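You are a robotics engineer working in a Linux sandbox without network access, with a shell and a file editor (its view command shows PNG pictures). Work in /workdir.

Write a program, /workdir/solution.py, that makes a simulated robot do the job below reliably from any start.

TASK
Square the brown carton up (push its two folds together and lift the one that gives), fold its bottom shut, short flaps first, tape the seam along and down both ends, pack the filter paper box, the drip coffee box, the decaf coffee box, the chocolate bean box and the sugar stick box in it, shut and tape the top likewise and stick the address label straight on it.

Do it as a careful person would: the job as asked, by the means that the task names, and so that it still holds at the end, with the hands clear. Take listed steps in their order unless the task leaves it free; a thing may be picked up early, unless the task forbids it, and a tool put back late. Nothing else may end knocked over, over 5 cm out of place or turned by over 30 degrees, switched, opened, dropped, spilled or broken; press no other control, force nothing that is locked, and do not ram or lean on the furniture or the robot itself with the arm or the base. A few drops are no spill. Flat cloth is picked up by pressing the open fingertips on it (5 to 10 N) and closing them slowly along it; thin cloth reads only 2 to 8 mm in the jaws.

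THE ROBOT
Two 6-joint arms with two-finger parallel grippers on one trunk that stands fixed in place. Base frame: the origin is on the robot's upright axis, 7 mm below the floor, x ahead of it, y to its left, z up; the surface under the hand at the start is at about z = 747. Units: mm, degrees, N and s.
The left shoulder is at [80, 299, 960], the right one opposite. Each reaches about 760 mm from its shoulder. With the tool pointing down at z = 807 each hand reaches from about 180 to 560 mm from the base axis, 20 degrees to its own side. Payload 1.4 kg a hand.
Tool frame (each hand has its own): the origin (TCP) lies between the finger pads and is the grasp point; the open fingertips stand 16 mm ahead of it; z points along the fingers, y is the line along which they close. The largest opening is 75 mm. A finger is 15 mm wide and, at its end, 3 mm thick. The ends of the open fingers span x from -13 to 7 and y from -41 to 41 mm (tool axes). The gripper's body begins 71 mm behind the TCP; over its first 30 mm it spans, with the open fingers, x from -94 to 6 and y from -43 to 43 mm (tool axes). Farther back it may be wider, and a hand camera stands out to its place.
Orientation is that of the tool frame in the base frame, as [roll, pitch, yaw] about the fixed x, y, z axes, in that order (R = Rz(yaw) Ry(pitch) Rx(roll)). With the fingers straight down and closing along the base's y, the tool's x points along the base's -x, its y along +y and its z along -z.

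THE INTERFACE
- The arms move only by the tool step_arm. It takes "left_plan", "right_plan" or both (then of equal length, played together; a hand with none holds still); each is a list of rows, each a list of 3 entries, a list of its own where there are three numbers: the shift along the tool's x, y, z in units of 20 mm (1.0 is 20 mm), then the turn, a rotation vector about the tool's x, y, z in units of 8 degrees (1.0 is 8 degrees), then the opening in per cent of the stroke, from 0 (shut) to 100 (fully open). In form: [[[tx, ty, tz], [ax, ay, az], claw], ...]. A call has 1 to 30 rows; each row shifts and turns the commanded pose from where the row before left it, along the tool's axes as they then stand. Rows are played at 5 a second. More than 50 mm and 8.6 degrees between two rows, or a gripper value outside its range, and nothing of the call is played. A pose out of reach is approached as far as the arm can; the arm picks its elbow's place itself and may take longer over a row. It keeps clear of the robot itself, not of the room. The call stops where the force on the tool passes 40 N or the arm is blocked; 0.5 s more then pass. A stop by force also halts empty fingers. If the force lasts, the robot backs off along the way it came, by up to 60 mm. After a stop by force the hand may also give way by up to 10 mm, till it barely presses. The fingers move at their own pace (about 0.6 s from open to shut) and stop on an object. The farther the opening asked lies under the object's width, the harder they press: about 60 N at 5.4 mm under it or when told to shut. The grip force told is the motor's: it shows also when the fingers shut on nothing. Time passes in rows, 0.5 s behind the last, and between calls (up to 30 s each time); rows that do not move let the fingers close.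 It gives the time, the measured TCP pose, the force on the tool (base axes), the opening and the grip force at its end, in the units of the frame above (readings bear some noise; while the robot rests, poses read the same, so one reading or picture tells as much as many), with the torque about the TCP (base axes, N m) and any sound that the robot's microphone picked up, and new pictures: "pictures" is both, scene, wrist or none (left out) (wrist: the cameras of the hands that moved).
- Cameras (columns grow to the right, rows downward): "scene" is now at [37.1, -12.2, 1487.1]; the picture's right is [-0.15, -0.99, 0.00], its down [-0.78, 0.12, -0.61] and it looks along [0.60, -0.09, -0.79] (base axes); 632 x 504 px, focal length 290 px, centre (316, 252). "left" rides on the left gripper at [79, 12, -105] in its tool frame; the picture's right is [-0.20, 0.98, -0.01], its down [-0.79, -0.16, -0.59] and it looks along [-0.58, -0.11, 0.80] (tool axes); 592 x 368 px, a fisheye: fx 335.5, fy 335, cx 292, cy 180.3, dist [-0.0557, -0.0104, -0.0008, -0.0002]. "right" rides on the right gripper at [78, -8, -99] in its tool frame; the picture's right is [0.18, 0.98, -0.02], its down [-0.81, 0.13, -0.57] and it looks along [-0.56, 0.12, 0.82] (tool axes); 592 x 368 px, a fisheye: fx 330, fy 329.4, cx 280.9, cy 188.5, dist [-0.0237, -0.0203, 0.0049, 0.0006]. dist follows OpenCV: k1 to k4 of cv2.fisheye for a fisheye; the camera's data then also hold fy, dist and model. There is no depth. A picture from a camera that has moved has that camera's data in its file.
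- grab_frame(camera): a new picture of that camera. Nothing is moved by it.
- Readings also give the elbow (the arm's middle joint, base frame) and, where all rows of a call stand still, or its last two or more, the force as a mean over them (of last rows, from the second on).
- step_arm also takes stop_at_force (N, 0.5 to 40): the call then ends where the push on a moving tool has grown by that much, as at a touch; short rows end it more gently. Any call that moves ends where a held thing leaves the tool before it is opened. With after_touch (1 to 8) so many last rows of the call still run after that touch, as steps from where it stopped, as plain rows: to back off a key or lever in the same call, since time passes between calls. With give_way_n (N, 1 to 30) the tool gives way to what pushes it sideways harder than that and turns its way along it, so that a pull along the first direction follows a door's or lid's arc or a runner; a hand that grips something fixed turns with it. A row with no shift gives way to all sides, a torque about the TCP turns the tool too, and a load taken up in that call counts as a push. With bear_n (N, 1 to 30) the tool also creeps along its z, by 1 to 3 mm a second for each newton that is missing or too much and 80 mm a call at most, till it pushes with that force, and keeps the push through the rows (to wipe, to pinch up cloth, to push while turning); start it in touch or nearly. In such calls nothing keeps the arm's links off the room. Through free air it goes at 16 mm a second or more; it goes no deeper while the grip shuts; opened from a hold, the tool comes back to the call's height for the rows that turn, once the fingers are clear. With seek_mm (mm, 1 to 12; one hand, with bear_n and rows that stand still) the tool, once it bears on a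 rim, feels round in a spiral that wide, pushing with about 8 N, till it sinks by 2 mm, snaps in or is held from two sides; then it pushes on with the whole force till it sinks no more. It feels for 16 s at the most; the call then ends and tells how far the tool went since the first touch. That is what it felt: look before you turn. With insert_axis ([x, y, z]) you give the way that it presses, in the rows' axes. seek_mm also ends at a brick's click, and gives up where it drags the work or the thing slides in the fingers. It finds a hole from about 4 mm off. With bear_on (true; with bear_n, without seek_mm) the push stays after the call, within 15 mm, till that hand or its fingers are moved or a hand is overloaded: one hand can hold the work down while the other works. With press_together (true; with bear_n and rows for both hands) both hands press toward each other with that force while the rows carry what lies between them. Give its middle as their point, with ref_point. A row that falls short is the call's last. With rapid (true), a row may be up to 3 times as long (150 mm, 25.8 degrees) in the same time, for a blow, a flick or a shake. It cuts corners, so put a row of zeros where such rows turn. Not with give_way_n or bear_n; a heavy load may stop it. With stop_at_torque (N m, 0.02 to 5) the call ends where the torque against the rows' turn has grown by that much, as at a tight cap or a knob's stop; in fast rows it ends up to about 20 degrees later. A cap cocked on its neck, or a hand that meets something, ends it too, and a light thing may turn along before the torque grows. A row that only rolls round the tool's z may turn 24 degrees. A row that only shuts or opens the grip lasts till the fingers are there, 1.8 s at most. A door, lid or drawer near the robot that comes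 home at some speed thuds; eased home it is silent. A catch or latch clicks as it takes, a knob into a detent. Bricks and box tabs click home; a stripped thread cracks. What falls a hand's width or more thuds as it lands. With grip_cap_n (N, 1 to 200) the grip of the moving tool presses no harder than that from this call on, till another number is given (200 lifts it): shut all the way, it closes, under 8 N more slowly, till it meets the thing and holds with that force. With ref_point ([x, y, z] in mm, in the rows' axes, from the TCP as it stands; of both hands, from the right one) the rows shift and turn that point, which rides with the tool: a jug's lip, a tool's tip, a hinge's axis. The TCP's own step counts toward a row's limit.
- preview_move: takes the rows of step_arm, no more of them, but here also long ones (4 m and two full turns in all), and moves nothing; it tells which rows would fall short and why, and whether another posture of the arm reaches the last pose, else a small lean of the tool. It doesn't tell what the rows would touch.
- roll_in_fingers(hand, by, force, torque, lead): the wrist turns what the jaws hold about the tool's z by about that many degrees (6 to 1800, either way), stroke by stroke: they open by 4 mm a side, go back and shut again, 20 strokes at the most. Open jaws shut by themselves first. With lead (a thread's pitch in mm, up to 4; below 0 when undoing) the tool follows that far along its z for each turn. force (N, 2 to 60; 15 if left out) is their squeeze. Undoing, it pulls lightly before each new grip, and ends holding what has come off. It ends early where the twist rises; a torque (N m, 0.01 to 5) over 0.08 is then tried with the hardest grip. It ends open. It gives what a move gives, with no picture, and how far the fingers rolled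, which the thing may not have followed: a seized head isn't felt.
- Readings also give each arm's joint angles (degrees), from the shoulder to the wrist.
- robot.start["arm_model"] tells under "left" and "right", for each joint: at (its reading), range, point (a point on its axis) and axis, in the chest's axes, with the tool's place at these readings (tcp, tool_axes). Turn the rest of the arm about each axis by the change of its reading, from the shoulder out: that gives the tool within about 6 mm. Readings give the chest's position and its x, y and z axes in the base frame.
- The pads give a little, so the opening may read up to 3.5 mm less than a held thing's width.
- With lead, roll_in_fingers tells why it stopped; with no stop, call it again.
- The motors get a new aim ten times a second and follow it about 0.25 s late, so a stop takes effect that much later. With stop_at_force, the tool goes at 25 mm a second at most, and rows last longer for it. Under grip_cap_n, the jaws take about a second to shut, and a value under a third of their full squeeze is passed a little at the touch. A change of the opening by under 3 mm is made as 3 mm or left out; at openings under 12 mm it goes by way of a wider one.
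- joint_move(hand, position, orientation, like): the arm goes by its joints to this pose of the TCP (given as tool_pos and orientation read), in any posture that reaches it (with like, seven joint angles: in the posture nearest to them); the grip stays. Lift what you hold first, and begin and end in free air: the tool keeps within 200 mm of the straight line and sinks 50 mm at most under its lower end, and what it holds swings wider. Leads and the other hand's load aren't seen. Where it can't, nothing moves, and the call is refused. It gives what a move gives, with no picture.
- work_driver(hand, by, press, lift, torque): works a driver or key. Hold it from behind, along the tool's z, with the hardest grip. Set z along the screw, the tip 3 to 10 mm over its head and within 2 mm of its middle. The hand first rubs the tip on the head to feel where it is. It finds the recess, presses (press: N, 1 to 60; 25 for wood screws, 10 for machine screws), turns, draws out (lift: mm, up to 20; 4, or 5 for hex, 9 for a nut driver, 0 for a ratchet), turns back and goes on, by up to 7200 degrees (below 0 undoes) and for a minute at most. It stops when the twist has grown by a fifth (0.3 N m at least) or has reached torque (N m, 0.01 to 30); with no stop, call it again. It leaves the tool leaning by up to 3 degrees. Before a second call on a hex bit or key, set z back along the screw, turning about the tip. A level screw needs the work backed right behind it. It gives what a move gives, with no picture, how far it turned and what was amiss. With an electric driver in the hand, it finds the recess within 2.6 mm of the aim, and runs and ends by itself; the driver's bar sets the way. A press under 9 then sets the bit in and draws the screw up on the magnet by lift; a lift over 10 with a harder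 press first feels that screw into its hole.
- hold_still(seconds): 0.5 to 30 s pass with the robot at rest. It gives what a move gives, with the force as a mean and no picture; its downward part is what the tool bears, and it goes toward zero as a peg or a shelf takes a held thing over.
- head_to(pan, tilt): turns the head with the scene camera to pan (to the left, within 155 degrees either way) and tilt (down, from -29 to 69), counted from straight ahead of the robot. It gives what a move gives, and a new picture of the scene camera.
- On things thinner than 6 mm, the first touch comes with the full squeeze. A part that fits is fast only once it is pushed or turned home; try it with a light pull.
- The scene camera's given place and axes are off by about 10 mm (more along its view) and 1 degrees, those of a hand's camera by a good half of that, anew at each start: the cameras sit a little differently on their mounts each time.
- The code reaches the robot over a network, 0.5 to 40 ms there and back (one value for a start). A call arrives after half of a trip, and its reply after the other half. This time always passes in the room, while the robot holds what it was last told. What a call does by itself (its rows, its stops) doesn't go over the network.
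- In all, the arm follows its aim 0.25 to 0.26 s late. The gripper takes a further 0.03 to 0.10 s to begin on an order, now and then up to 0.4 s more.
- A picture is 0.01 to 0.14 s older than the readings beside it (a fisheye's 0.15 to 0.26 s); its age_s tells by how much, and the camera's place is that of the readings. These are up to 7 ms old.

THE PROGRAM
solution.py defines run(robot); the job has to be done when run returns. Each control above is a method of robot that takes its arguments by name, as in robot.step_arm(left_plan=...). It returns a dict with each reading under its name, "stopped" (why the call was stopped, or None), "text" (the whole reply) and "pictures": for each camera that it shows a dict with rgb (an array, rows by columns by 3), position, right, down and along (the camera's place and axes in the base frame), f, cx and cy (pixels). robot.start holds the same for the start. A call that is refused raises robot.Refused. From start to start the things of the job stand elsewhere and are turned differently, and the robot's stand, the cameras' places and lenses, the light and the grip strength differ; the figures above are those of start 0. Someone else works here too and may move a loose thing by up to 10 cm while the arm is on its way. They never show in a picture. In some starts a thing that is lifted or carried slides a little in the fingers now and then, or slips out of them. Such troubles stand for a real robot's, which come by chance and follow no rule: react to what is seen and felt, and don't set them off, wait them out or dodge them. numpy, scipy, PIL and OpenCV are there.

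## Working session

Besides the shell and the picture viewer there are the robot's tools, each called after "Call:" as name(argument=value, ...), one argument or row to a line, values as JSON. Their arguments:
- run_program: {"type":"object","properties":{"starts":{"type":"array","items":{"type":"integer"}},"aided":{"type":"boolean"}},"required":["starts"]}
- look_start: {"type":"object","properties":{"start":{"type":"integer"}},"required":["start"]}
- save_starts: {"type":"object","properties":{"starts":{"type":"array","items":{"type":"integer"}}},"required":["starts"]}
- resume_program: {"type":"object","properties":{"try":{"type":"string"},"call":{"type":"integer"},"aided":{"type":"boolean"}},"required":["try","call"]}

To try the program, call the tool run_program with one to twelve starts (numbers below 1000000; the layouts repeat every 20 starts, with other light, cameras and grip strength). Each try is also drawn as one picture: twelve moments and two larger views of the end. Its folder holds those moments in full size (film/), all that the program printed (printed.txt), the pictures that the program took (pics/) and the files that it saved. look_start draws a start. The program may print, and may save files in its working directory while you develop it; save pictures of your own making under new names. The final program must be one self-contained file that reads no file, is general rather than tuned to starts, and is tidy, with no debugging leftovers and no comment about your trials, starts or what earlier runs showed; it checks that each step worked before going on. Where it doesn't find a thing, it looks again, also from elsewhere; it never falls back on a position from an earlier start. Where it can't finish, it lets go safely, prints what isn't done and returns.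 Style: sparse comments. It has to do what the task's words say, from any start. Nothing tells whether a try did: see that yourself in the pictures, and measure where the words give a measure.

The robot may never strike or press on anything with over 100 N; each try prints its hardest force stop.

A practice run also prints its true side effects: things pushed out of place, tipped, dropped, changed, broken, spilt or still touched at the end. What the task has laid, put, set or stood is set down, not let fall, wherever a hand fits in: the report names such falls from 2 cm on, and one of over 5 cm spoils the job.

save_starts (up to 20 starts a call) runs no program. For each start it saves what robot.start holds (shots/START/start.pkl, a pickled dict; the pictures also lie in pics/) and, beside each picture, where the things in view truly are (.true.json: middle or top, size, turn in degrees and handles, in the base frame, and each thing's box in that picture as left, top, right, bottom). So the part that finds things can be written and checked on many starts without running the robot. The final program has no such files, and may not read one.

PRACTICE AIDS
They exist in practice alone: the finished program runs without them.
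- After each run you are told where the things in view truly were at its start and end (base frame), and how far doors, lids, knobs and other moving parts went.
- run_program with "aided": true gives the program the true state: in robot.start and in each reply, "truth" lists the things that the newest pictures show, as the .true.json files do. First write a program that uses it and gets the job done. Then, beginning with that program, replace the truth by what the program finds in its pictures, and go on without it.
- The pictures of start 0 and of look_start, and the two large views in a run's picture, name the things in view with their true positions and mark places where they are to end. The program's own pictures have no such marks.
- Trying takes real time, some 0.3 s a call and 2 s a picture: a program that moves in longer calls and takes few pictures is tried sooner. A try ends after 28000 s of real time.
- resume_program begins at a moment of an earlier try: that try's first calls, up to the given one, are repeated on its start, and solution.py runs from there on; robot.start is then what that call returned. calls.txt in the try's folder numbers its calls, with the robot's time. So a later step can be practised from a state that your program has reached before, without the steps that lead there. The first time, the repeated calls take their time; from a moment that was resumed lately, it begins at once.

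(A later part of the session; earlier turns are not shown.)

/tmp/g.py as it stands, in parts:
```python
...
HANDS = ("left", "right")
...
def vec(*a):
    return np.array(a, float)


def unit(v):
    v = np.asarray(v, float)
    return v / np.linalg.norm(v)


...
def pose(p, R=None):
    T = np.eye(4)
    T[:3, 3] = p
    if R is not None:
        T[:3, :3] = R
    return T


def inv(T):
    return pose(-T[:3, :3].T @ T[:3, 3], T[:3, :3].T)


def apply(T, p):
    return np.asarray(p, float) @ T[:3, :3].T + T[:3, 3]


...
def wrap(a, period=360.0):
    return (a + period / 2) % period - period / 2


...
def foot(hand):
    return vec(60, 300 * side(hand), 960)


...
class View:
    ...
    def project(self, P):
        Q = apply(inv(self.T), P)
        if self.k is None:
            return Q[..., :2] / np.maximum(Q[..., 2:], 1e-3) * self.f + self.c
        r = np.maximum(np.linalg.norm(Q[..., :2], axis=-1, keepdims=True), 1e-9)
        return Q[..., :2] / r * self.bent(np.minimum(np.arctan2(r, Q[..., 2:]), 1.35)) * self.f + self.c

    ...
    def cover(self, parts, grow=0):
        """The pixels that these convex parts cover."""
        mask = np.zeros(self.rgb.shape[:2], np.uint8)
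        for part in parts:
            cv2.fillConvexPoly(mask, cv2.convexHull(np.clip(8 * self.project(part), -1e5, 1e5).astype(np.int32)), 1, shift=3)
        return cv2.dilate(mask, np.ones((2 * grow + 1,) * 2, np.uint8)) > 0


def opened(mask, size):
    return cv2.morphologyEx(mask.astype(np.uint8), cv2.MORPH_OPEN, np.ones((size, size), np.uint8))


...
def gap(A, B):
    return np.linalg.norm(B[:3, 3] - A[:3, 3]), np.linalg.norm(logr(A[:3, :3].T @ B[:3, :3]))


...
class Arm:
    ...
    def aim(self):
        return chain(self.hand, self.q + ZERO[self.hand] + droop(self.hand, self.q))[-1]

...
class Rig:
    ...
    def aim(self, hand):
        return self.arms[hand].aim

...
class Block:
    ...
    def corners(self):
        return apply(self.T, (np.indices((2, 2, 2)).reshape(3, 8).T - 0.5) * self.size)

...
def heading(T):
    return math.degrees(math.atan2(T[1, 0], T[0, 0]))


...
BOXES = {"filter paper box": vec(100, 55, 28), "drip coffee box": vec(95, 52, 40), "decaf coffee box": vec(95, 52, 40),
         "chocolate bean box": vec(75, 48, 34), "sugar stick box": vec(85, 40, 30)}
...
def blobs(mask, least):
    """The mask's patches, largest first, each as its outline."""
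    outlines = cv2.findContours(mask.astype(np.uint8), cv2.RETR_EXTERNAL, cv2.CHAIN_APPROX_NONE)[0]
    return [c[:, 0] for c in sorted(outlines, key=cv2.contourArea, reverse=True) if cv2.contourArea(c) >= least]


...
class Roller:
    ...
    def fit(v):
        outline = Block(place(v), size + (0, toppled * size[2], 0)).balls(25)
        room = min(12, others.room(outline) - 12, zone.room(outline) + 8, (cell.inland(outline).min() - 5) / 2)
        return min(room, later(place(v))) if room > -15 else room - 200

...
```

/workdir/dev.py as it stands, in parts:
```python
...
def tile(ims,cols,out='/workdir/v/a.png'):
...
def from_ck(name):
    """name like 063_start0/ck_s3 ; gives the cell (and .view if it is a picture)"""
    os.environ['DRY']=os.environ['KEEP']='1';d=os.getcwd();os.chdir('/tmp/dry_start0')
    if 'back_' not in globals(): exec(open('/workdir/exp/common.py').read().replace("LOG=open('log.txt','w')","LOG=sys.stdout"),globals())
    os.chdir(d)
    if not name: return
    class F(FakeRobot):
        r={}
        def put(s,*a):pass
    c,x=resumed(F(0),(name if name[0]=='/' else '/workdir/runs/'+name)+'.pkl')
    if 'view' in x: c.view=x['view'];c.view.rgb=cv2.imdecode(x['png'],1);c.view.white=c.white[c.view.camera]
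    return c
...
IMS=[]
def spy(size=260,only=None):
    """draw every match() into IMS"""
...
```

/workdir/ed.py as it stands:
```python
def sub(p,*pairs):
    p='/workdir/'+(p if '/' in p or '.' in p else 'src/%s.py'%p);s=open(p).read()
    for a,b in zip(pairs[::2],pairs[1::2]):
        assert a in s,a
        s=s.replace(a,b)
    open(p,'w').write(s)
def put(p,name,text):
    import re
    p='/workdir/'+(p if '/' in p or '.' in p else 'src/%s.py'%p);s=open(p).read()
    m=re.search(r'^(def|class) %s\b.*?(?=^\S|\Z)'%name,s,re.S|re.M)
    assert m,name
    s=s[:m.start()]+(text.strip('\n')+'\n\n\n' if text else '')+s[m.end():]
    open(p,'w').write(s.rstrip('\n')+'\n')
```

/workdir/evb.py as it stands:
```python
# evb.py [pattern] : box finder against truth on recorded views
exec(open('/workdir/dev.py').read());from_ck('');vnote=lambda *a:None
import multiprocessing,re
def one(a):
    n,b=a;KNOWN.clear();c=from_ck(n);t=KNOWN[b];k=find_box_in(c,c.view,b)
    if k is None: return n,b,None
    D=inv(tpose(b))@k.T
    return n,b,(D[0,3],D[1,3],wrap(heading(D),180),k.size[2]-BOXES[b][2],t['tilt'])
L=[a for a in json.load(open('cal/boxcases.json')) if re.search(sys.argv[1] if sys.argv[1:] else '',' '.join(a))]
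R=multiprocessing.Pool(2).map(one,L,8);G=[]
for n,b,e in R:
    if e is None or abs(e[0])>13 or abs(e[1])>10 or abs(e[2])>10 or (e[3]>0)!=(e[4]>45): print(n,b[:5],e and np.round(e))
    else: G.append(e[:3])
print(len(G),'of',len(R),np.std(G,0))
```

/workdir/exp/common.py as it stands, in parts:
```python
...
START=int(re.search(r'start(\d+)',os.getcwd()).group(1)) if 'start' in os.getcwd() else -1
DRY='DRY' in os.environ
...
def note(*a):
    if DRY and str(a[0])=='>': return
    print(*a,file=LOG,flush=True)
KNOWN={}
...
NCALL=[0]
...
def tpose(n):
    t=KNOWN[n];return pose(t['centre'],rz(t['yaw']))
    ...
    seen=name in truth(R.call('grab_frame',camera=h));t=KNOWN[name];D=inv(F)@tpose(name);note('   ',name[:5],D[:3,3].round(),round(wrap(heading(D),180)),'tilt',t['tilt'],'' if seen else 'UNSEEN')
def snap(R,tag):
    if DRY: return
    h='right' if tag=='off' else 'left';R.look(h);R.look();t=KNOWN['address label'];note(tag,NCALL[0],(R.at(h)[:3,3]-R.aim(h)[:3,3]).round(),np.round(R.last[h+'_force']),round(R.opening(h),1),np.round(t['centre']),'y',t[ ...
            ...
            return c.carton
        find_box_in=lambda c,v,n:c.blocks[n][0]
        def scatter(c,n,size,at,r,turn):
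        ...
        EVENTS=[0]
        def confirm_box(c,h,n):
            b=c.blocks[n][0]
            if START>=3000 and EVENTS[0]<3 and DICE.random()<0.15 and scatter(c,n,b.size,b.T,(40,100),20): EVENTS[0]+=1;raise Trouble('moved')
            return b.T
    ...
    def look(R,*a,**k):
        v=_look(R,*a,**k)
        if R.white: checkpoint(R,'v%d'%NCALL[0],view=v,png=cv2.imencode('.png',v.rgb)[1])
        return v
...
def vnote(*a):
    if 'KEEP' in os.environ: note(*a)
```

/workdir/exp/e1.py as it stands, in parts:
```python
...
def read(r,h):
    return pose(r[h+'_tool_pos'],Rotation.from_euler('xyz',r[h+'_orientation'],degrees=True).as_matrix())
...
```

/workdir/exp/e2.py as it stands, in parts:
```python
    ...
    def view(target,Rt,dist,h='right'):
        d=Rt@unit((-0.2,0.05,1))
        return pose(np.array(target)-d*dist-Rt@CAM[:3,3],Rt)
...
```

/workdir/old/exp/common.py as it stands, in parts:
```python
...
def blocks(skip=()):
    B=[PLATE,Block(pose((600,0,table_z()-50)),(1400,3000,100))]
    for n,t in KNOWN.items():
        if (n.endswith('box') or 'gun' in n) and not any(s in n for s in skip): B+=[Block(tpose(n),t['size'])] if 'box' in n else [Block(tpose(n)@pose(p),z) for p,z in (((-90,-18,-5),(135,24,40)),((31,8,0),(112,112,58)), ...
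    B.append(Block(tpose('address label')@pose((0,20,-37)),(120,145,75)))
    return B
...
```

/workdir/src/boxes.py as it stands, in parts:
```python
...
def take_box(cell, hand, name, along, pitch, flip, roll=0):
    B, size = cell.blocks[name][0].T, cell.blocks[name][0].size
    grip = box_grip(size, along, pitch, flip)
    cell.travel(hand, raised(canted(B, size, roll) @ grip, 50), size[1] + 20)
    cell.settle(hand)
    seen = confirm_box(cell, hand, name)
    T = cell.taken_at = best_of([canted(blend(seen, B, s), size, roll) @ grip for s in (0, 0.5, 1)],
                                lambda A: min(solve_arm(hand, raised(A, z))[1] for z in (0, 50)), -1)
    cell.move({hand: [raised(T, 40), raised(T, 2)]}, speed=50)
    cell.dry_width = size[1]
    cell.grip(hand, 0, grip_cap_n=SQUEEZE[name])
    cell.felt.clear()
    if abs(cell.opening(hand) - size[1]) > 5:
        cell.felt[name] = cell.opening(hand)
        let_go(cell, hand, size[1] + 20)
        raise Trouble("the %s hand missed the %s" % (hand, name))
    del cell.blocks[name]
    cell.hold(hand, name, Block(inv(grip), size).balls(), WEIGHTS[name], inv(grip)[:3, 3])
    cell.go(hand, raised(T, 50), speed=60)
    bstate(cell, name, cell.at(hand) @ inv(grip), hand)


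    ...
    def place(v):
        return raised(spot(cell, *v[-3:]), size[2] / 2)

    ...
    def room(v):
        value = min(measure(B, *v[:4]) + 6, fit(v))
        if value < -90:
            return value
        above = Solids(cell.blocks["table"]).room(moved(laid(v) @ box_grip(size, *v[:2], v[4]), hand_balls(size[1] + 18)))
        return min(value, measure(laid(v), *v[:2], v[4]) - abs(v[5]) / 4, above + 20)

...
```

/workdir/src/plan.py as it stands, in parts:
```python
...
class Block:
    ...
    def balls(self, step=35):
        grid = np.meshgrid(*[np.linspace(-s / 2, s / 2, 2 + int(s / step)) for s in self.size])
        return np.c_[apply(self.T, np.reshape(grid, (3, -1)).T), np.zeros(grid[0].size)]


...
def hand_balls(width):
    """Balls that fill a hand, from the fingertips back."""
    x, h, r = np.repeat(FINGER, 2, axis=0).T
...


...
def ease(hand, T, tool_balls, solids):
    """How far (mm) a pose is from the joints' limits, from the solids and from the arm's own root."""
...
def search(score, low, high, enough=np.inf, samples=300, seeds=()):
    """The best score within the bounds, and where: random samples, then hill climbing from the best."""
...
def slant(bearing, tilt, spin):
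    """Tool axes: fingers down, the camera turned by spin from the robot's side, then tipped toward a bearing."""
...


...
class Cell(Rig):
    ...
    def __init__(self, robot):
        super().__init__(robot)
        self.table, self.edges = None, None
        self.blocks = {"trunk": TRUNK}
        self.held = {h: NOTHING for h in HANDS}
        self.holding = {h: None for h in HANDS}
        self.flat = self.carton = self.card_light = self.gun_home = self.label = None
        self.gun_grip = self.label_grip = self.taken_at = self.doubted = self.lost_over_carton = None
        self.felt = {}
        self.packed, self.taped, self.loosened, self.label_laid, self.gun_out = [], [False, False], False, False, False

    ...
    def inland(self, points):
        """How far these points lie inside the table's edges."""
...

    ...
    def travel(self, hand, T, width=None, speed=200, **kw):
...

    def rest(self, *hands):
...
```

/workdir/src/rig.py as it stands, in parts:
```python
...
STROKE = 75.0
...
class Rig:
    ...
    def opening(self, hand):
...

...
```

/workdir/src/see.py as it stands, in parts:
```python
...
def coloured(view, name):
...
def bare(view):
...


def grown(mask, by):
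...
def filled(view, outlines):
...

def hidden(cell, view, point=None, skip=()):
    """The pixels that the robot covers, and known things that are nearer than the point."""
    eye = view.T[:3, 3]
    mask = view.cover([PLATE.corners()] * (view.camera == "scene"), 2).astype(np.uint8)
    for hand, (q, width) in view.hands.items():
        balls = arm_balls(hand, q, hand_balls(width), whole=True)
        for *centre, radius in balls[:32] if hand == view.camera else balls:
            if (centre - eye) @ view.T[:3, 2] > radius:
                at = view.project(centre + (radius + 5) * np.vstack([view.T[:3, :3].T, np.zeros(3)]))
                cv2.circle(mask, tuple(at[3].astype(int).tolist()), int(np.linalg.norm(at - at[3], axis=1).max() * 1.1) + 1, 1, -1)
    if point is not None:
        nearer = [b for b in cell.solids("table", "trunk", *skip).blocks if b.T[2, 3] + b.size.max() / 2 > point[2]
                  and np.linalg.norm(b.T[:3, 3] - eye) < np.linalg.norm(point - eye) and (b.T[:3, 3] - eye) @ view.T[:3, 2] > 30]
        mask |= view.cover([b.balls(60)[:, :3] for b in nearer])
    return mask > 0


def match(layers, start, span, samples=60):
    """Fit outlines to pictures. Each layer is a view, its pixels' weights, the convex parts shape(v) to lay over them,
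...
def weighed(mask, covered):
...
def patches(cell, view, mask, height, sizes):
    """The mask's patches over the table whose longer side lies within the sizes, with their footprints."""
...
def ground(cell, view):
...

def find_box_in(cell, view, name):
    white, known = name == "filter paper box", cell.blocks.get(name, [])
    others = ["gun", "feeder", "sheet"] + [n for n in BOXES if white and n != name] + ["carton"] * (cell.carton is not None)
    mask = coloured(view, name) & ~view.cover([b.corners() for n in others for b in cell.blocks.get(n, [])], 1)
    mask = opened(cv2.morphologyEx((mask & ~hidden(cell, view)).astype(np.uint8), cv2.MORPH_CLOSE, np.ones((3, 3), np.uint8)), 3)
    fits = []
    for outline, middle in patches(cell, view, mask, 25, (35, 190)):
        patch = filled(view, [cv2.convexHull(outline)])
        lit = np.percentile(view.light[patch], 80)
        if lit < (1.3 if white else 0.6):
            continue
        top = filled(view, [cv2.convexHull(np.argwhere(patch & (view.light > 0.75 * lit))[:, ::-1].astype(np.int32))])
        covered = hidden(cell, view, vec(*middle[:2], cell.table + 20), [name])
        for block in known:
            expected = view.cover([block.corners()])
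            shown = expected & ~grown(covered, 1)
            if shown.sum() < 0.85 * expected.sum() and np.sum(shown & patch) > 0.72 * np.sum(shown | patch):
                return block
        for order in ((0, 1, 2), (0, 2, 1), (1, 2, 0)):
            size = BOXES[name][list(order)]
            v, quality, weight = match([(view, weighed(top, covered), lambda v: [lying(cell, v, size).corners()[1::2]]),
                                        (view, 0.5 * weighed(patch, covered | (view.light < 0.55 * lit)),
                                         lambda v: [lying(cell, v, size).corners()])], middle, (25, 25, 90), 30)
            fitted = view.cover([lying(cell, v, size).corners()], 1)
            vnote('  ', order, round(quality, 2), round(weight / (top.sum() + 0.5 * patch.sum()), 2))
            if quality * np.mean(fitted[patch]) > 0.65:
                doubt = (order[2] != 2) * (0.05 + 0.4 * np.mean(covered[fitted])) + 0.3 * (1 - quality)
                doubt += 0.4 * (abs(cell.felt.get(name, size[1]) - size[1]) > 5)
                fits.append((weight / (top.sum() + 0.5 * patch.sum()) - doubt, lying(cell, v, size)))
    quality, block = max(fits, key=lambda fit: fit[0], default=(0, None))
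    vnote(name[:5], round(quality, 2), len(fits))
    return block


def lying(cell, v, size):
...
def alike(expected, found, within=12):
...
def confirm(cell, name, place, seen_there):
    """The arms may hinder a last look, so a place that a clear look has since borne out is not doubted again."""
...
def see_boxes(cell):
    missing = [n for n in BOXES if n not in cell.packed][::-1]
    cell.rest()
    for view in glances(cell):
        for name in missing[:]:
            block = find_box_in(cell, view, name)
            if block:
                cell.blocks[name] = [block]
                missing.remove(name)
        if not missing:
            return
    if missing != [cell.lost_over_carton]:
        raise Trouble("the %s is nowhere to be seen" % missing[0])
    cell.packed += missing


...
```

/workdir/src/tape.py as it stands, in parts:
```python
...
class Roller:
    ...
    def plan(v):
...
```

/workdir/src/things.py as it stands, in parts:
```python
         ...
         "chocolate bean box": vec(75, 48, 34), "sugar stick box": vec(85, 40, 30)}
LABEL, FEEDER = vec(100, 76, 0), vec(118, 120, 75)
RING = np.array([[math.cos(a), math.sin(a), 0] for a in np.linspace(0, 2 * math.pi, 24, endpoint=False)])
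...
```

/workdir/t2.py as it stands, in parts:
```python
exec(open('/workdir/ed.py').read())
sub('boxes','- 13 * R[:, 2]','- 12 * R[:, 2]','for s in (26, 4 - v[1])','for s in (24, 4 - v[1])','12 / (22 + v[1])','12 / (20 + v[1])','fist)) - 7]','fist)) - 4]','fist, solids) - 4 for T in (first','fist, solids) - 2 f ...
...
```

```bash
cd /workdir && cat > t1.py <<'E'
exec(open('/workdir/ed.py').read())
put('src/see.py','find_box_in','''def find_box_in(cell, view, name):
    """The box, and how much of it fits for certain."""
    white, known = name == "filter paper box", cell.blocks.get(name, [])
    others = ["gun", "feeder", "sheet"] + [n for n in BOXES if white and n != name] + ["carton"] * (cell.carton is not None)
    taken = view.cover([b.corners() for n in others for b in cell.blocks.get(n, []) if ahead(view, b)], 1) & ~bare(view)
    mask = coloured(view, name) & ~taken & ~hidden(cell, view)
    mask = opened(cv2.morphologyEx(mask.astype(np.uint8), cv2.MORPH_CLOSE, np.ones((3, 3), np.uint8)), 3)
    fits = [(0, None, 0)]
    for outline, middle in patches(cell, view, mask, 25, (35, 190)):
        patch = filled(view, [cv2.convexHull(outline)])
        lit = np.percentile(view.light[patch], 80)
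        if lit < (1.3 if white else 0.6):
            continue
        top = filled(view, [cv2.convexHull(np.argwhere(patch & (view.light > 0.75 * lit))[:, ::-1].astype(np.int32))])
        covered = taken | hidden(cell, view, vec(*middle[:2], cell.table + 20), [name]) & ~opened(bare(view), 3).astype(bool)
        for block in known:
            expected = view.cover([block.corners()])
            shown = expected & ~grown(covered, 1)
            if shown.sum() < 0.85 * expected.sum() and np.sum(shown & patch) > 0.72 * np.sum(shown | patch):
                return block, 1.0
        for order in ((0, 1, 2), (0, 2, 1), (1, 2, 0)):
            size = BOXES[name][list(order)]
            v, quality, weight = match([(view, weighed(top, covered), lambda v: [lying(cell, v, size).corners()[1::2]]),
                                        (view, 0.5 * weighed(patch, covered | (view.light < 0.55 * lit)),
                                         lambda v: [lying(cell, v, size).corners()])], middle, (25, 25, 90), 30)
            fitted = view.cover([lying(cell, v, size).corners()], 1)
            quality, unseen = quality * np.mean(fitted[patch]), np.mean(covered[fitted])
            vnote('  ', order, round(quality, 2), round(weight / (top.sum() + 0.5 * patch.sum()), 2), round(unseen, 2))
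            if quality > 0.4:
                doubt = (order[2] != 2) * (0.05 + 0.4 * unseen) + 0.3 * (1 - quality)
                fits.append((weight / (top.sum() + 0.5 * patch.sum()) - doubt, lying(cell, v, size), quality - unseen / 2))
    return max(fits, key=lambda fit: fit[0])[1:]
''')
sub('src/see.py','''def hidden(cell''','''def ahead(view, block):
    return (block.T[:3, 3] - view.T[:3, 3]) @ view.T[:3, 2] > 30


def hidden(cell''',' and (b.T[:3, 3] - eye) @ view.T[:3, 2] > 30]',' and ahead(view, b)]')
E
python3 t1.py; sed -i 's/k=find_box_in(c,c.view,b)/k,q=find_box_in(c,c.view,b)/; s/t\[.tilt.\])$/t["tilt"],100*q)/; s/G.append(e\[:3\])/G.append(e[:3]+e[-1:])/' evb.py; echo 'print(np.percentile(np.array(G)[:,3],(0,2,5,10,25,50)))' >> evb.py; time python3 evb.py
```

```text
078_start10/ck_v59 decaf [-10.  -2.  -8.  12.   0.  88.]
080_start220/ck_v399 filte None
080_start5/ck_v579 filte [  7.  21. -46.   0.   0.  17.]
081_start248/ck_v136 decaf [  1. -10. -15.   0.   0.  90.]
663 of 667 [2.1 2.4 1.2 4.9]
[47.9 81.8 89.  92.4 95.2 97.7]
numpy/_core/fromnumeric.py:3860: RuntimeWarning: Mean of empty slice.
  return _methods._mean(a, axis=axis, dtype=dtype,
numpy/_core/_methods.py:144: RuntimeWarning: invalid value encountered in scalar divide
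  ret = ret.dtype.type(ret / rcount)

real	2m23.458s
user	4m36.368s
sys	0m5.725s
```

```bash
cd /workdir && cat > t2.py <<'E'
exec(open('/workdir/dev.py').read());from_ck('');vnote=lambda *a:None
import multiprocessing,re,warnings;warnings.simplefilter('ignore')
def one(d):
  out=[]
  for n in sorted(int(f.split('_v')[1][:-4]) for f in glob.glob(d+'/ck_v*.pkl')):
    KNOWN.clear();c=from_ck(f'{d[5:]}/ck_v{n}');v=c.view
    if v.camera!='left' or any(c.holding.values()) or not KNOWN or 'feeder' not in c.blocks or len(out)>7: continue
    H=hidden(c,v)
    for b in BOXES:
        if b in c.packed or b not in KNOWN or b not in c.blocks or KNOWN[b]['tilt']>5: continue
        k=Block(tpose(b),BOXES[b]);P=v.project(k.corners())
        if not ahead(v,k) or P.min()<5 or (P>(587,363)).any() or H[v.cover([k.corners()])].mean()>0.05 or b in [o[1] for o in out[-3:]]: continue
        del c.blocks[b];f,q=find_box_in(c,v,b);c.blocks[b]=[k]
        D=f and inv(k.T)@f.T
        out.append((f'{d[5:]}/ck_v{n}',b,f and (D[0,3],D[1,3],wrap(heading(D),180),f.size[2]-BOXES[b][2],100*q)))
  return out
R=sum(multiprocessing.Pool(2).map(one,sorted(glob.glob('runs/08[01]_*')),1),[]);G=[]
for n,b,e in R:
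    if e is None or abs(e[0])>13 or abs(e[1])>10 or abs(e[2])>10 or e[3]>0: print(n,b[:5],e and np.round(e))
    else: G.append(e)
print(len(G),'of',len(R),np.std(G,0),np.percentile(np.array(G)[:,4],(0,2,5,10,25,50)))
E
time python3 t2.py
```

```text
080_start16/ck_v66 decaf None
080_start16/ck_v447 drip  [-1. 12.  0.  0. 99.]
080_start19/ck_v598 choco [-13.   0.  -1.  41.  77.]
080_start220/ck_v97 choco [  5. -11.  46.   0.  67.]
080_start220/ck_v113 decaf None
080_start220/ck_v412 filte [-33. -29.  86.   0.  55.]
080_start233/ck_v63 sugar None
080_start234/ck_v65 choco [-35.  39. -68.   0.  81.]
080_start234/ck_v440 decaf [ 16. -11.  -8.   0.  91.]
080_start237/ck_v95 decaf [ 13.  -6. -14.   0.  70.]
080_start248/ck_v184 decaf None
080_start248/ck_v494 drip  None
080_start251/ck_v83 drip  [-67.  -1.  -0.   0.  44.]
080_start5/ck_v65 choco [ 8. 65. 64.  0. 92.]
080_start5/ck_v103 sugar [-42.  -3.  -3.   0.  60.]
080_start5/ck_v216 filte [15.  1. -0.  0. 67.]
081_start220/ck_v79 drip  None
081_start262/ck_v342 filte None
081_start262/ck_v342 drip  None
081_start262/ck_v342 choco None
081_start262/ck_v342 sugar None
081_start262/ck_v348 filte None
081_start262/ck_v348 drip  None
081_start262/ck_v348 decaf None
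081_start262/ck_v348 choco None
081_start262/ck_v348 sugar None
081_start263/ck_v66 drip  None
081_start270/ck_v65 sugar None
081_start270/ck_v408 filte [-413.  118.  -70.    0.   32.]
081_start270/ck_v408 sugar None
081_start274/ck_v63 choco [-42.  52. -69.   0.  70.]
081_start274/ck_v573 decaf None
081_start5/ck_v65 choco [11. 85. 69.  0. 89.]
081_start5/ck_v65 sugar [ 39. -23. -27.   0.  70.]
081_start5/ck_v139 sugar None
66 of 101 [ 3.6  2.5  0.8  0.  14.2] [44.1 53.  60.3 62.9 90.2 97.4]
real	0m30.610s
user	0m55.534s
sys	0m1.461s
```

```bash
cd /workdir && cat > t.py <<'E'
exec(open('dev.py').read());from_ck('');vnote=lambda *a:None
ims=[]
for a in sys.argv[1:]:
    r,s,n,b=a.split(',');KNOWN.clear();c=from_ck(f'{r}_start{s}/ck_v{n}');name=[k for k in BOXES if k.startswith(b)][0];v=c.view
    del c.blocks[name];f,q=find_box_in(c,v,name);im=(255*(v.rgb/255.)**0.75).astype(np.uint8)
    cv2.drawContours(im,blobs(coloured(v,name),20),-1,(255,0,255))
    for k,col in ((Block(tpose(name),BOXES[name]),(0,255,0)),(f,(255,0,0))):
        if k: cv2.polylines(im,[cv2.convexHull(v.project(k.corners()).astype(np.int32))],True,col)
    ims.append(cv2.resize(im[::-1,::-1],None,fx=.6,fy=.6,interpolation=cv2.INTER_AREA))
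tile(ims,4)
E
python3 t.py 080,16,66,dec 080,220,113,dec 080,233,63,sug 080,234,65,cho 080,251,83,dri 081,263,66,dri 080,220,412,fil 081,5,139,sug 2>/dev/null
```

```text
(no output)
```

View /workdir/v/a.png

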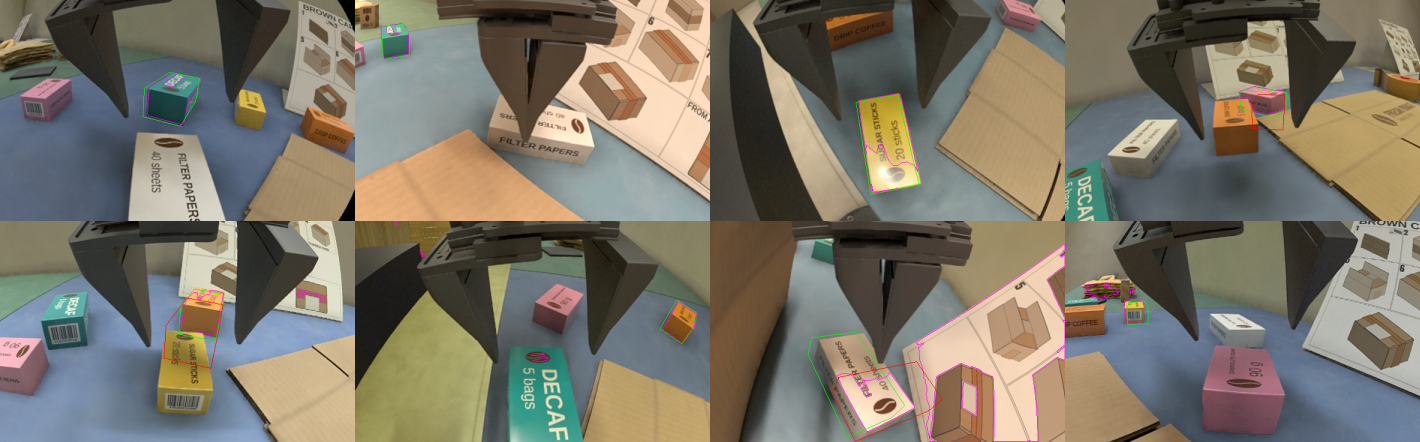

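```bash
cd /workdir && grep -n "mount" src/rig.py | head; grep -n -A22 "def look" src/rig.py; cat > t1.py <<'E'
exec(open('/workdir/ed.py').read())
put('src/see.py','confirm_box','''def box_weights(cell, view, name, box, margin):
    inside, around = (view.cover([Block(box.T, box.size + (m, m, 0)).corners()]) for m in (0, margin))
    around &= (cell.inland(ground(cell, view)) > 20) & ~view.cover([b.balls(60)[:, :3] for b in cell.blocks.get("sheet", []) if ahead(view, b)], 3)
    own = coloured(view, name) | (name == "filter paper box") & (np.abs(view.tint) < 0.15) & ~hidden(cell, view)
    own = blobs(opened(own & (inside | around), 3), inside.sum() / 30)
    own = filled(view, own and [cv2.convexHull(np.vstack(own))])
    return np.select([own, bare(view), hidden(cell, view)], [1, -1, 0], -0.15)


def close_look(cell, name, point):
    """A picture from the nearer hand, with nothing between its camera and the point."""
    hand, solids = HANDS[int(point[1] < 0)], cell.solids(name)
    bearing = math.degrees(math.atan2(*(point - foot(hand))[1::-1]))

    def eye(v):
        R = slant(bearing + v[0], v[1], bearing + v[0])
        return pose(point - v[2] * R @ unit(vec(-0.5, 0, 0.87)), R)

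    def tool(v):
        return eye(v) @ pose(-cell.arms[hand].mount[:3, 3])

    def score(v):
        sight = solids.room(np.c_[np.linspace(point, eye(v)[:3, 3], 9)[2:], np.zeros(7)])
        return 3 * min(ease(hand, tool(v), hand_balls(STROKE), solids), 25) + min(sight, 45) - abs(v[1] + 10) / 3 - abs(v[2] - 280) / 10

    cell.travel(hand, tool(search(score, (-60, -25, 240), (60, 35, 340), 117, 60, [(0, -10, 280)])[1]), STROKE, dwell=2)
    view = cell.look(hand)
    cell.rest(hand)
    return view


def find_box_closely(cell, far, name, guess):
    views, fits = (close_look(cell, name, guess.T[:3, 3]), far), []
    weights = [share * box_weights(cell, view, name, guess, 120) for view, share in zip(views, (1, 4))]
    for size in BOXES[name][WAYS_UP]:
        v, quality, weight = match([(view, w, lambda v: [lying(cell, v, size).corners()]) for view, w in zip(views, weights)],
                                   (*guess.T[:2, 3], heading(guess.T)), (70, 70, 100), 200)
        vnote('  ', size, v.round(), round(quality, 2), round(weight))
        fits.append((weight, lying(cell, v, size) if quality > 0.7 else None))
    return max(fits, key=lambda fit: fit[0])[1]


def confirm_box(cell, hand, name):
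    """A last look from the hand, which also mends small errors in the box's turn and sideways place."""
    view, box = cell.look(hand), cell.blocks[name][0]
    v, quality, _ = match([(view, box_weights(cell, view, name, box, 50), lambda v: [lying(cell, v, box.size).corners()])],
                          (*box.T[:2, 3], heading(box.T)), (15, 15, 20), 20)
    error = inv(box.T) @ lying(cell, v, box.size).T
    note('  hover', error[:2, 3].round(), round(heading(error)), round(quality, 2))
    there = quality > 0.7 and np.all(np.abs((*error[:2, 3], heading(error))) < (27, 14, 22))
    confirm(cell, name, box.T, there)
    if there:
        box.T = box.T @ pose((0, error[1, 3], 0), error[:3, :3])
    return box.T
''')
sub('src/see.py','''        for order in ((0, 1, 2), (0, 2, 1), (1, 2, 0)):
            size = BOXES[name][list(order)]
''','''        for size in BOXES[name][WAYS_UP]:
''','(order[2] != 2) *','(size[2] > BOXES[name][2]) *','''            block = find_box_in(cell, view, name)
''','''            block, surety = find_box_in(cell, view, name)
            if block and (surety < 0.8 or block.size[2] > BOXES[name][2] or alike(block.T, cell.doubted)):
                note('  close', name[:5], round(surety, 2)); bnote(cell, name, block)
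                block = find_box_closely(cell, view, name, block) or surety > 0.65 and block
                bnote(cell, name, block)
''','''            quality, unseen = quality * np.mean(fitted[patch]), np.mean(covered[fitted])''','''            quality, unseen = quality * np.mean(fitted[patch]), np.mean(covered[fitted | patch])''')
sub('src/things.py','LABEL, FEEDER =','WAYS_UP = np.array([(0, 1, 2), (0, 2, 1), (1, 2, 0)])\nLABEL, FEEDER =')
sub('src/boxes.py','    cell.felt.clear()\n','','cell.felt[name] = cell.opening(hand)','cell.doubted = B')
sub('src/plan.py','        self.felt = {}\n','')
sub('exp/common.py','def snap(','''def bnote(R,name,b):
    if DRY: return
    if not b: return note('    none',NCALL[0])
    D=inv(tpose(name))@b.T;note('    err',NCALL[0],D[:2,3].round(),round(wrap(heading(D),180)),b.size[2],'tilt',KNOWN[name]['tilt'])
def snap(''','find_box_in=lambda c,v,n:c.blocks[n][0]','find_box_in=lambda c,v,n:(c.blocks[n][0],1-(START>=3000 and DICE.random()<.05))\n        def find_box_closely(c,v,n,g): close_look(c,n,g.T[:3,3]);return g')
E
python3 t1.py; cat > t.py <<'E'
exec(open('dev.py').read());from_ck('');spy(130)
for r,a,b in (('081_start233',696,701),('081_start262',443,446),('080_start220',399,412)):
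    c=from_ck(f'{r}/ck_v{a}');n=from_ck(f'{r}/ck_v{b}');close_look=lambda *a:n.view;name='filter paper box'
    f=find_box_closely(c,c.view,name,n.blocks[name][0]);D=inv(tpose(name))@f.T;print(D[:2,3],heading(D),f.size)
tile(IMS,9)
E
python3 t.py
```

```text
39:        self.mount = inv(reading(reply, hand)) @ View(reply["pictures"][hand]).T
218:            view.T = self.at(camera) @ self.arms[camera].mount
207:    def look(self, camera="scene", gaze=(0, 56)):
208-        if camera == "scene" and gaze != self.gaze:
209-            self.call("head_to", pan=gaze[0], tilt=gaze[1])
210-            self.gaze = gaze
211-        view = View(self.call("grab_frame", camera=camera)["pictures"][camera])
212-        view.camera, view.white = camera, self.white.get(camera)
213-        if camera == "scene":
214-            view.given = view.T
215-            view.T = view.T @ self.head
216-        else:
217-            view.q, view.heading = self.joints(camera), self.arms[camera].heading.copy()
218-            view.T = self.at(camera) @ self.arms[camera].mount
219-        view.hands = {h: (solve_arm(h, self.at(h))[0], self.opening(h)) for h in HANDS}
220-        return view
221-
222-
223-class Goal:
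224-    """A true tool pose, an opening, and a force (base axes) to exert at a point (tool axes)."""
225-
226-    def __init__(self, T, width=None, push=None, speed=None, at=(0, 0, 14)):
227-        self.T, self.width, self.speed = T, width, speed
228-        self.push = np.zeros(6) if push is None else np.r_[push, np.cross(T[:3, :3] @ at / 1000, push)]
   [100.  55.  28.] [558. 337. 170.] 1.0 10199
   [100.  28.  55.] [543. 321. 120.] 0.96 11267
   [ 55.  28. 100.] [521. 334. 102.] 0.96 15275
[32.4  8.3] -63.027561663920544 [ 55.  28. 100.]
   [100.  55.  28.] [586. 414.  65.] 1.0 13108
   [100.  28.  55.] [574. 415.  69.] 0.94 11861
   [ 55.  28. 100.] [530. 399.  65.] 0.8 9731
[-1.4 -1.6] 179.8211041110087 [100.  55.  28.]
   [100.  55.  28.] [602.  74.   6.] 1.0 21889
   [100.  28.  55.] [608.  66.  -0.] 1.0 21830
   [ 55.  28. 100.] [598.  58.  -4.] 0.99 28608
[-29.6  60.3] -118.31529193380564 [ 55.  28. 100.]
```

View /workdir/v/a.png

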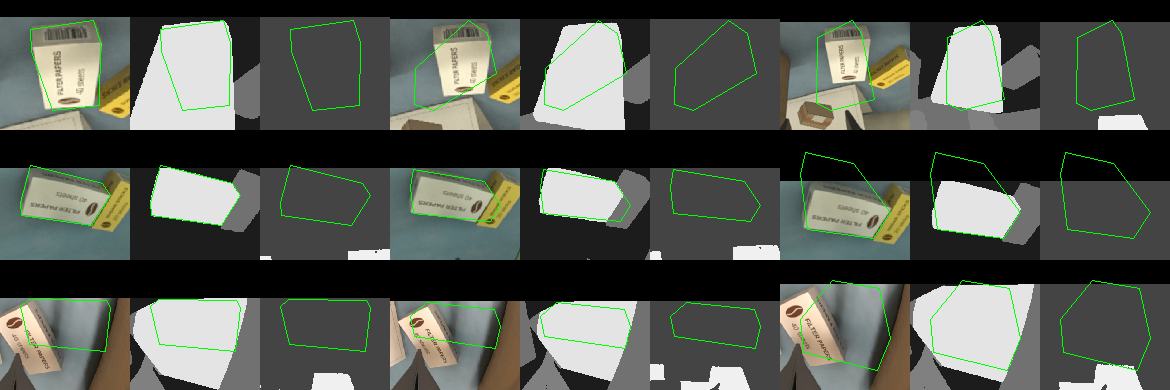

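```bash
cd /workdir && cat > t3.py <<'E'
exec(open('dev.py').read());from_ck('')
ims=[]
for r,b in (('081_start233',701),('081_start262',446),('080_start220',412),('080_start16',66),('080_start233',63),('080_start220',113)):
    c=from_ck(f'{r}/ck_v{b}');v=c.view;coloured(v,'red');u=v.tint/v.white[2]
    m=v.cover([Block(tpose('filter paper box'),BOXES['filter paper box']-6).corners()])&~hidden(c,v)
    if m.any(): print(r,np.round(v.white[2],2),np.percentile(u.real[m],(5,25,50,75,95)),np.percentile(u.imag[m],(5,50,95)))
    own=(np.abs(v.tint)<0.22)&(u.real<0.15)&~hidden(c,v)
    im=(255*(v.rgb/255.)**0.75).astype(np.uint8);im[opened(own,3)>0,1]//=2
    ims.append(cv2.resize(im[::-1,::-1],None,fx=.55,fy=.55,interpolation=cv2.INTER_AREA))
tile(ims,3)
E
python3 t3.py
```

```text
081_start233 (-0.21+0.19j) [-0.2 -0.1 -0.   0.   0.2] [-0.   0.   0.1]
081_start262 (-0.27+0.18j) [-0.2 -0.1 -0.1 -0.   0.1] [-0.1  0.   0.1]
080_start220 (-0.25+0.18j) [-0.7 -0.3 -0.1  0.1  0.7] [-0.2 -0.   0.1]
080_start16 (-0.22+0.33j) [-0.4 -0.1 -0.   0.   0.1] [-0.1  0.   0. ]
080_start233 (-0.21+0.19j) [0.  0.1 0.2 0.4 0.8] [-0.   0.   0.1]
080_start220 (-0.25+0.18j) [-0.7 -0.3 -0.1  0.   0.2] [-0.1 -0.   0.1]
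```

View /workdir/v/a.png

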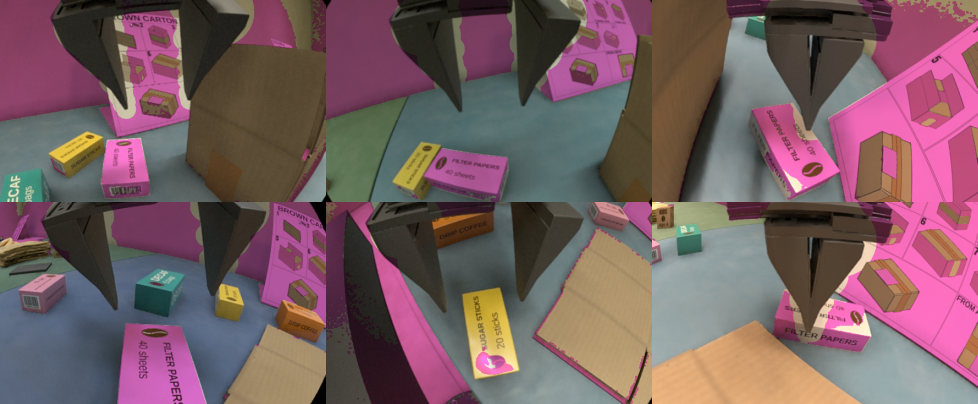

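```bash
cd /workdir && cat > t1.py <<'E'
exec(open('/workdir/ed.py').read())
put('src/see.py','box_weights','''def box_weights(cell, view, name, box, margin):
    """For a box's whole outline, lit or in shadow, within the margin of its guessed place."""
    inside, around = (view.cover([Block(box.T, box.size + (m, m, 0)).corners()]) for m in (0, margin))
    sheet = view.cover([b.balls(60)[:, :3] for b in cell.blocks.get("sheet", []) if ahead(view, b)], 8)
    own, covered = coloured(view, name), hidden(cell, view)
    if name == "filter paper box":
        own = (np.abs(view.tint) < 0.22) & ((view.tint / view.white[2]).real < 0.15) & ~covered
    parts = blobs(opened(own & ~sheet & (inside | around & (cell.inland(ground(cell, view)) > 20)), 3), inside.sum() / 30)
    return np.select([opened(bare(view), 5) > 0, filled(view, parts and [cv2.convexHull(np.vstack(parts))]), own & sheet & inside, covered],
                     [-1, 1, 0.2, 0], -0.3)
''')
E
python3 t1.py; python3 t.py
cat > evh.py <<'E'
# hover confirms on recorded views
exec(open('/workdir/dev.py').read());from_ck('');vnote=lambda *a:None
import multiprocessing,re,warnings;warnings.simplefilter('ignore')
def one(d):
  global note
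  out=[]
  for n in sorted(int(f.split('_v')[1][:-4]) for f in glob.glob(d+'/ck_v*.pkl')):
    KNOWN.clear();c=from_ck(f'{d[5:]}/ck_v{n}');v=c.view
    if v.camera=='scene' or any(c.holding.values()) or not KNOWN or 'feeder' not in c.blocks: continue
    for b in BOXES:
        if b in c.blocks and c.arms[v.camera].width>30 and np.all(np.abs(apply(inv(c.blocks[b][0].T),c.aim(v.camera)[:3,3])-(0,0,55))<(45,8,18)):
            L=[];note=lambda *a:L.append(a);c.doubted=None;D=inv(tpose(b))@c.blocks[b][0].T
            try: E=inv(tpose(b))@confirm_box(c,v.camera,b)
            except Trouble: E=None
            out.append((f'{d[5:]}/ck_v{n}',b[:5],L[0][1:],gap(D,np.eye(4))[0],None if E is None else (E[1,3],wrap(heading(E),180))))
  return out
Rig.look=lambda s,*a:s.view
R=sum(multiprocessing.Pool(2).map(one,sorted(glob.glob('runs/%s_*'%sys.argv[1])),1),[]);G=[]
for r in R:
    if (r[4] is None)!=(r[3]>25) or r[4] and (abs(r[4][0])>6 or abs(r[4][1])>6): print(*r)
    elif r[4]: G.append((*r[4],r[2][2]))
print(len(G),'of',len(R),np.std(G,0),np.percentile(np.array(G)[:,2]*100,(0,2,5,10,25,50)))
E
time python3 evh.py '08[01]'
```

```text
   [100.  55.  28.] [557. 335. 166.] 0.98 9196
   [100.  28.  55.] [553. 332. 149.] 0.82 6961
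   [ 55.  28. 100.] [530. 336. 144.] 0.56 5903
[-2.7 -1.4] 0.6340827408958585 [100.  55.  28.]
   [100.  55.  28.] [587. 415.  65.] 0.98 12274
   [100.  28.  55.] [575. 417.  68.] 0.92 11178
   [ 55.  28. 100.] [529. 400.  66.] 0.76 8918
[-2.6 -1.5] 179.61494697279795 [100.  55.  28.]
   [100.  55.  28.] [651. 108. 113.] 0.95 13414
   [100.  28.  55.] [641. 100. 112.] 0.8 12178
   [ 55.  28. 100.] [622.  60.  89.] 0.44 8075
[-6.2 -8.1] -1.0863143938340551 [100.  55.  28.]
080_start5/ck_v81 decaf (array([-2.,  2.]), -1, np.float32(0.98)) 4.972129992933522 (np.float64(7.042735157926614), 0.3863342911519254)
080_start5/ck_v103 sugar (array([0., 1.]), 0, np.float32(0.59)) 7.375632282427598 None
080_start5/ck_v135 sugar (array([-2.,  4.]), -1, np.float32(0.92)) 5.743881671490255 (np.float64(-6.44320930016346), 0.5817387431464738)
080_start5/ck_v200 choco (array([-3.,  3.]), -2, np.float32(0.9)) 5.046706161356257 (np.float64(7.1962360062384505), 0.10662720146575566)
080_start5/ck_v522 filte (array([13.,  1.]), 1, np.float32(0.99)) 6.327280703826241 (np.float64(6.818092595985718), 0.6595445948691747)
080_start5/ck_v585 filte (array([-14.,   5.]), 9, np.float32(0.74)) 29.00056595209107 (np.float64(13.409055265231075), 9.964881125253783)
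081_start19/ck_v507 filte (array([-0.,  1.]), -2, np.float32(0.51)) 2.3052797905073468 None
151 of 166 [2.2 0.7 0. ] [76. 91. 94. 96. 99. 99.]
real	0m22.472s
user	0m38.849s
sys	0m2.573s
```

```bash
cd /workdir && cat > t3.py <<'E'
exec(open('dev.py').read());from_ck('');spy(170);Rig.look=lambda s,*a:s.view
for r,b in (('081_start19/ck_v507','filter paper box'),('080_start5/ck_v103','sugar stick box')):
    c=from_ck(r)
    try: confirm_box(c,'left',b)
    except Trouble: pass
tile(IMS,4)
E
python3 t3.py; grep -c . runs/081_start19/log.txt; grep -B1 -A1 'hover.* 0\.[0-6]' runs/081_start19/log.txt runs/080_start5/log.txt | cut -c1-150
```

```text
  hover [-0.  1.] -2 0.51
  hover [0. 1.] 0 0.59
305
```

View /workdir/v/a.png

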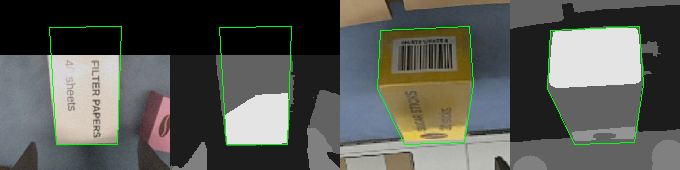

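```bash
cd /workdir && cat > t1.py <<'E'
exec(open('/workdir/ed.py').read())
put('src/see.py','box_weights','''def box_weights(cell, view, name, box, margin):
    """For a box's whole outline, lit or in shadow, within the margin of its guessed place."""
    inside, around = (view.cover([Block(box.T, box.size + (m, m, 0)).corners()]) for m in (0, margin))
    sheet = view.cover([b.balls(60)[:, :3] for b in cell.blocks.get("sheet", []) if ahead(view, b)], 8)
    own, covered, unsure = coloured(view, name), hidden(cell, view), sheet & (name == "filter paper box")
    if name == "filter paper box":
        own = (np.abs(view.tint) < 0.22 + 0.1 * (view.light > 1.6)) & ((view.tint / view.white[2]).real < 0.15) & ~covered | own & inside
    parts = blobs(opened(own & (inside & ~unsure | around & ~sheet & (cell.inland(ground(cell, view)) > 20)), 3), inside.sum() / 40)
    return np.select([opened(bare(view), 5) > 0, filled(view, parts and [cv2.convexHull(np.vstack(parts))]), own & inside, covered],
                     [-1, 1, 0.2, 0], -0.2)
''')
sub('src/see.py','''                bnote(cell, name, block)
            if block:''','''                bnote(cell, name, block)
                if block and alike(block.T, cell.doubted):
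                    cell.doubted = block.T
            if block:''')
E
python3 t1.py; python3 t.py | grep -v '^   '; python3 evh.py '0[78]?' | cut -c1-120
```

```text
[-2.7 -1.2] 0.529325988645599 [100.  55.  28.]
[-2.6 -1.5] 179.67989107676243 [100.  55.  28.]
[-6.4 -8.1] -1.0792740109831065 [100.  55.  28.]
074_start4/ck_v532 drip  (array([-3.,  6.]), 3, np.float32(0.92)) 2.0225895065946253 (np.float64(6.342988349621578), 1.3
078_start18/ck_v518 decaf (array([-27.,   2.]), -1, np.float32(0.95)) 2.6406063159352184 None
078_start5/ck_v471 filte (array([-15.,   7.]), 8, np.float32(0.77)) 25.437394287836828 (np.float64(13.671705283273013), 
078_start5/ck_v479 filte (array([-14.,   7.]), 8, np.float32(0.73)) 25.999318674639238 (np.float64(14.781755379588503), 
079_start222/ck_v479 decaf (array([2., 6.]), 0, np.float32(0.99)) 2.714567245254539 (np.float64(6.022342420412883), 0.01
079_start233/ck_v570 sugar (array([-5.,  2.]), 3, np.float32(0.79)) 13.652928003305691 (np.float64(7.046630298646903), -
080_start5/ck_v81 decaf (array([-2.,  2.]), -1, np.float32(0.98)) 4.972129992933522 (np.float64(7.006987412928197), 0.39
080_start5/ck_v135 sugar (array([-2.,  4.]), -1, np.float32(0.93)) 5.743881671490255 (np.float64(-6.161345244120696), 0.
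080_start5/ck_v200 choco (array([-3.,  3.]), -1, np.float32(0.91)) 5.046706161356257 (np.float64(7.397819046902015), 0.4
080_start5/ck_v522 filte (array([13.,  0.]), 0, np.float32(0.99)) 6.327280703826241 (np.float64(6.709916243193675), 0.45
080_start5/ck_v585 filte (array([-14.,   6.]), 9, np.float32(0.74)) 29.00056595209107 (np.float64(13.561673978847239), 1
412 of 440 [2.1 0.6 0. ] [ 84.  93.  95.  97.  99. 100.]
```

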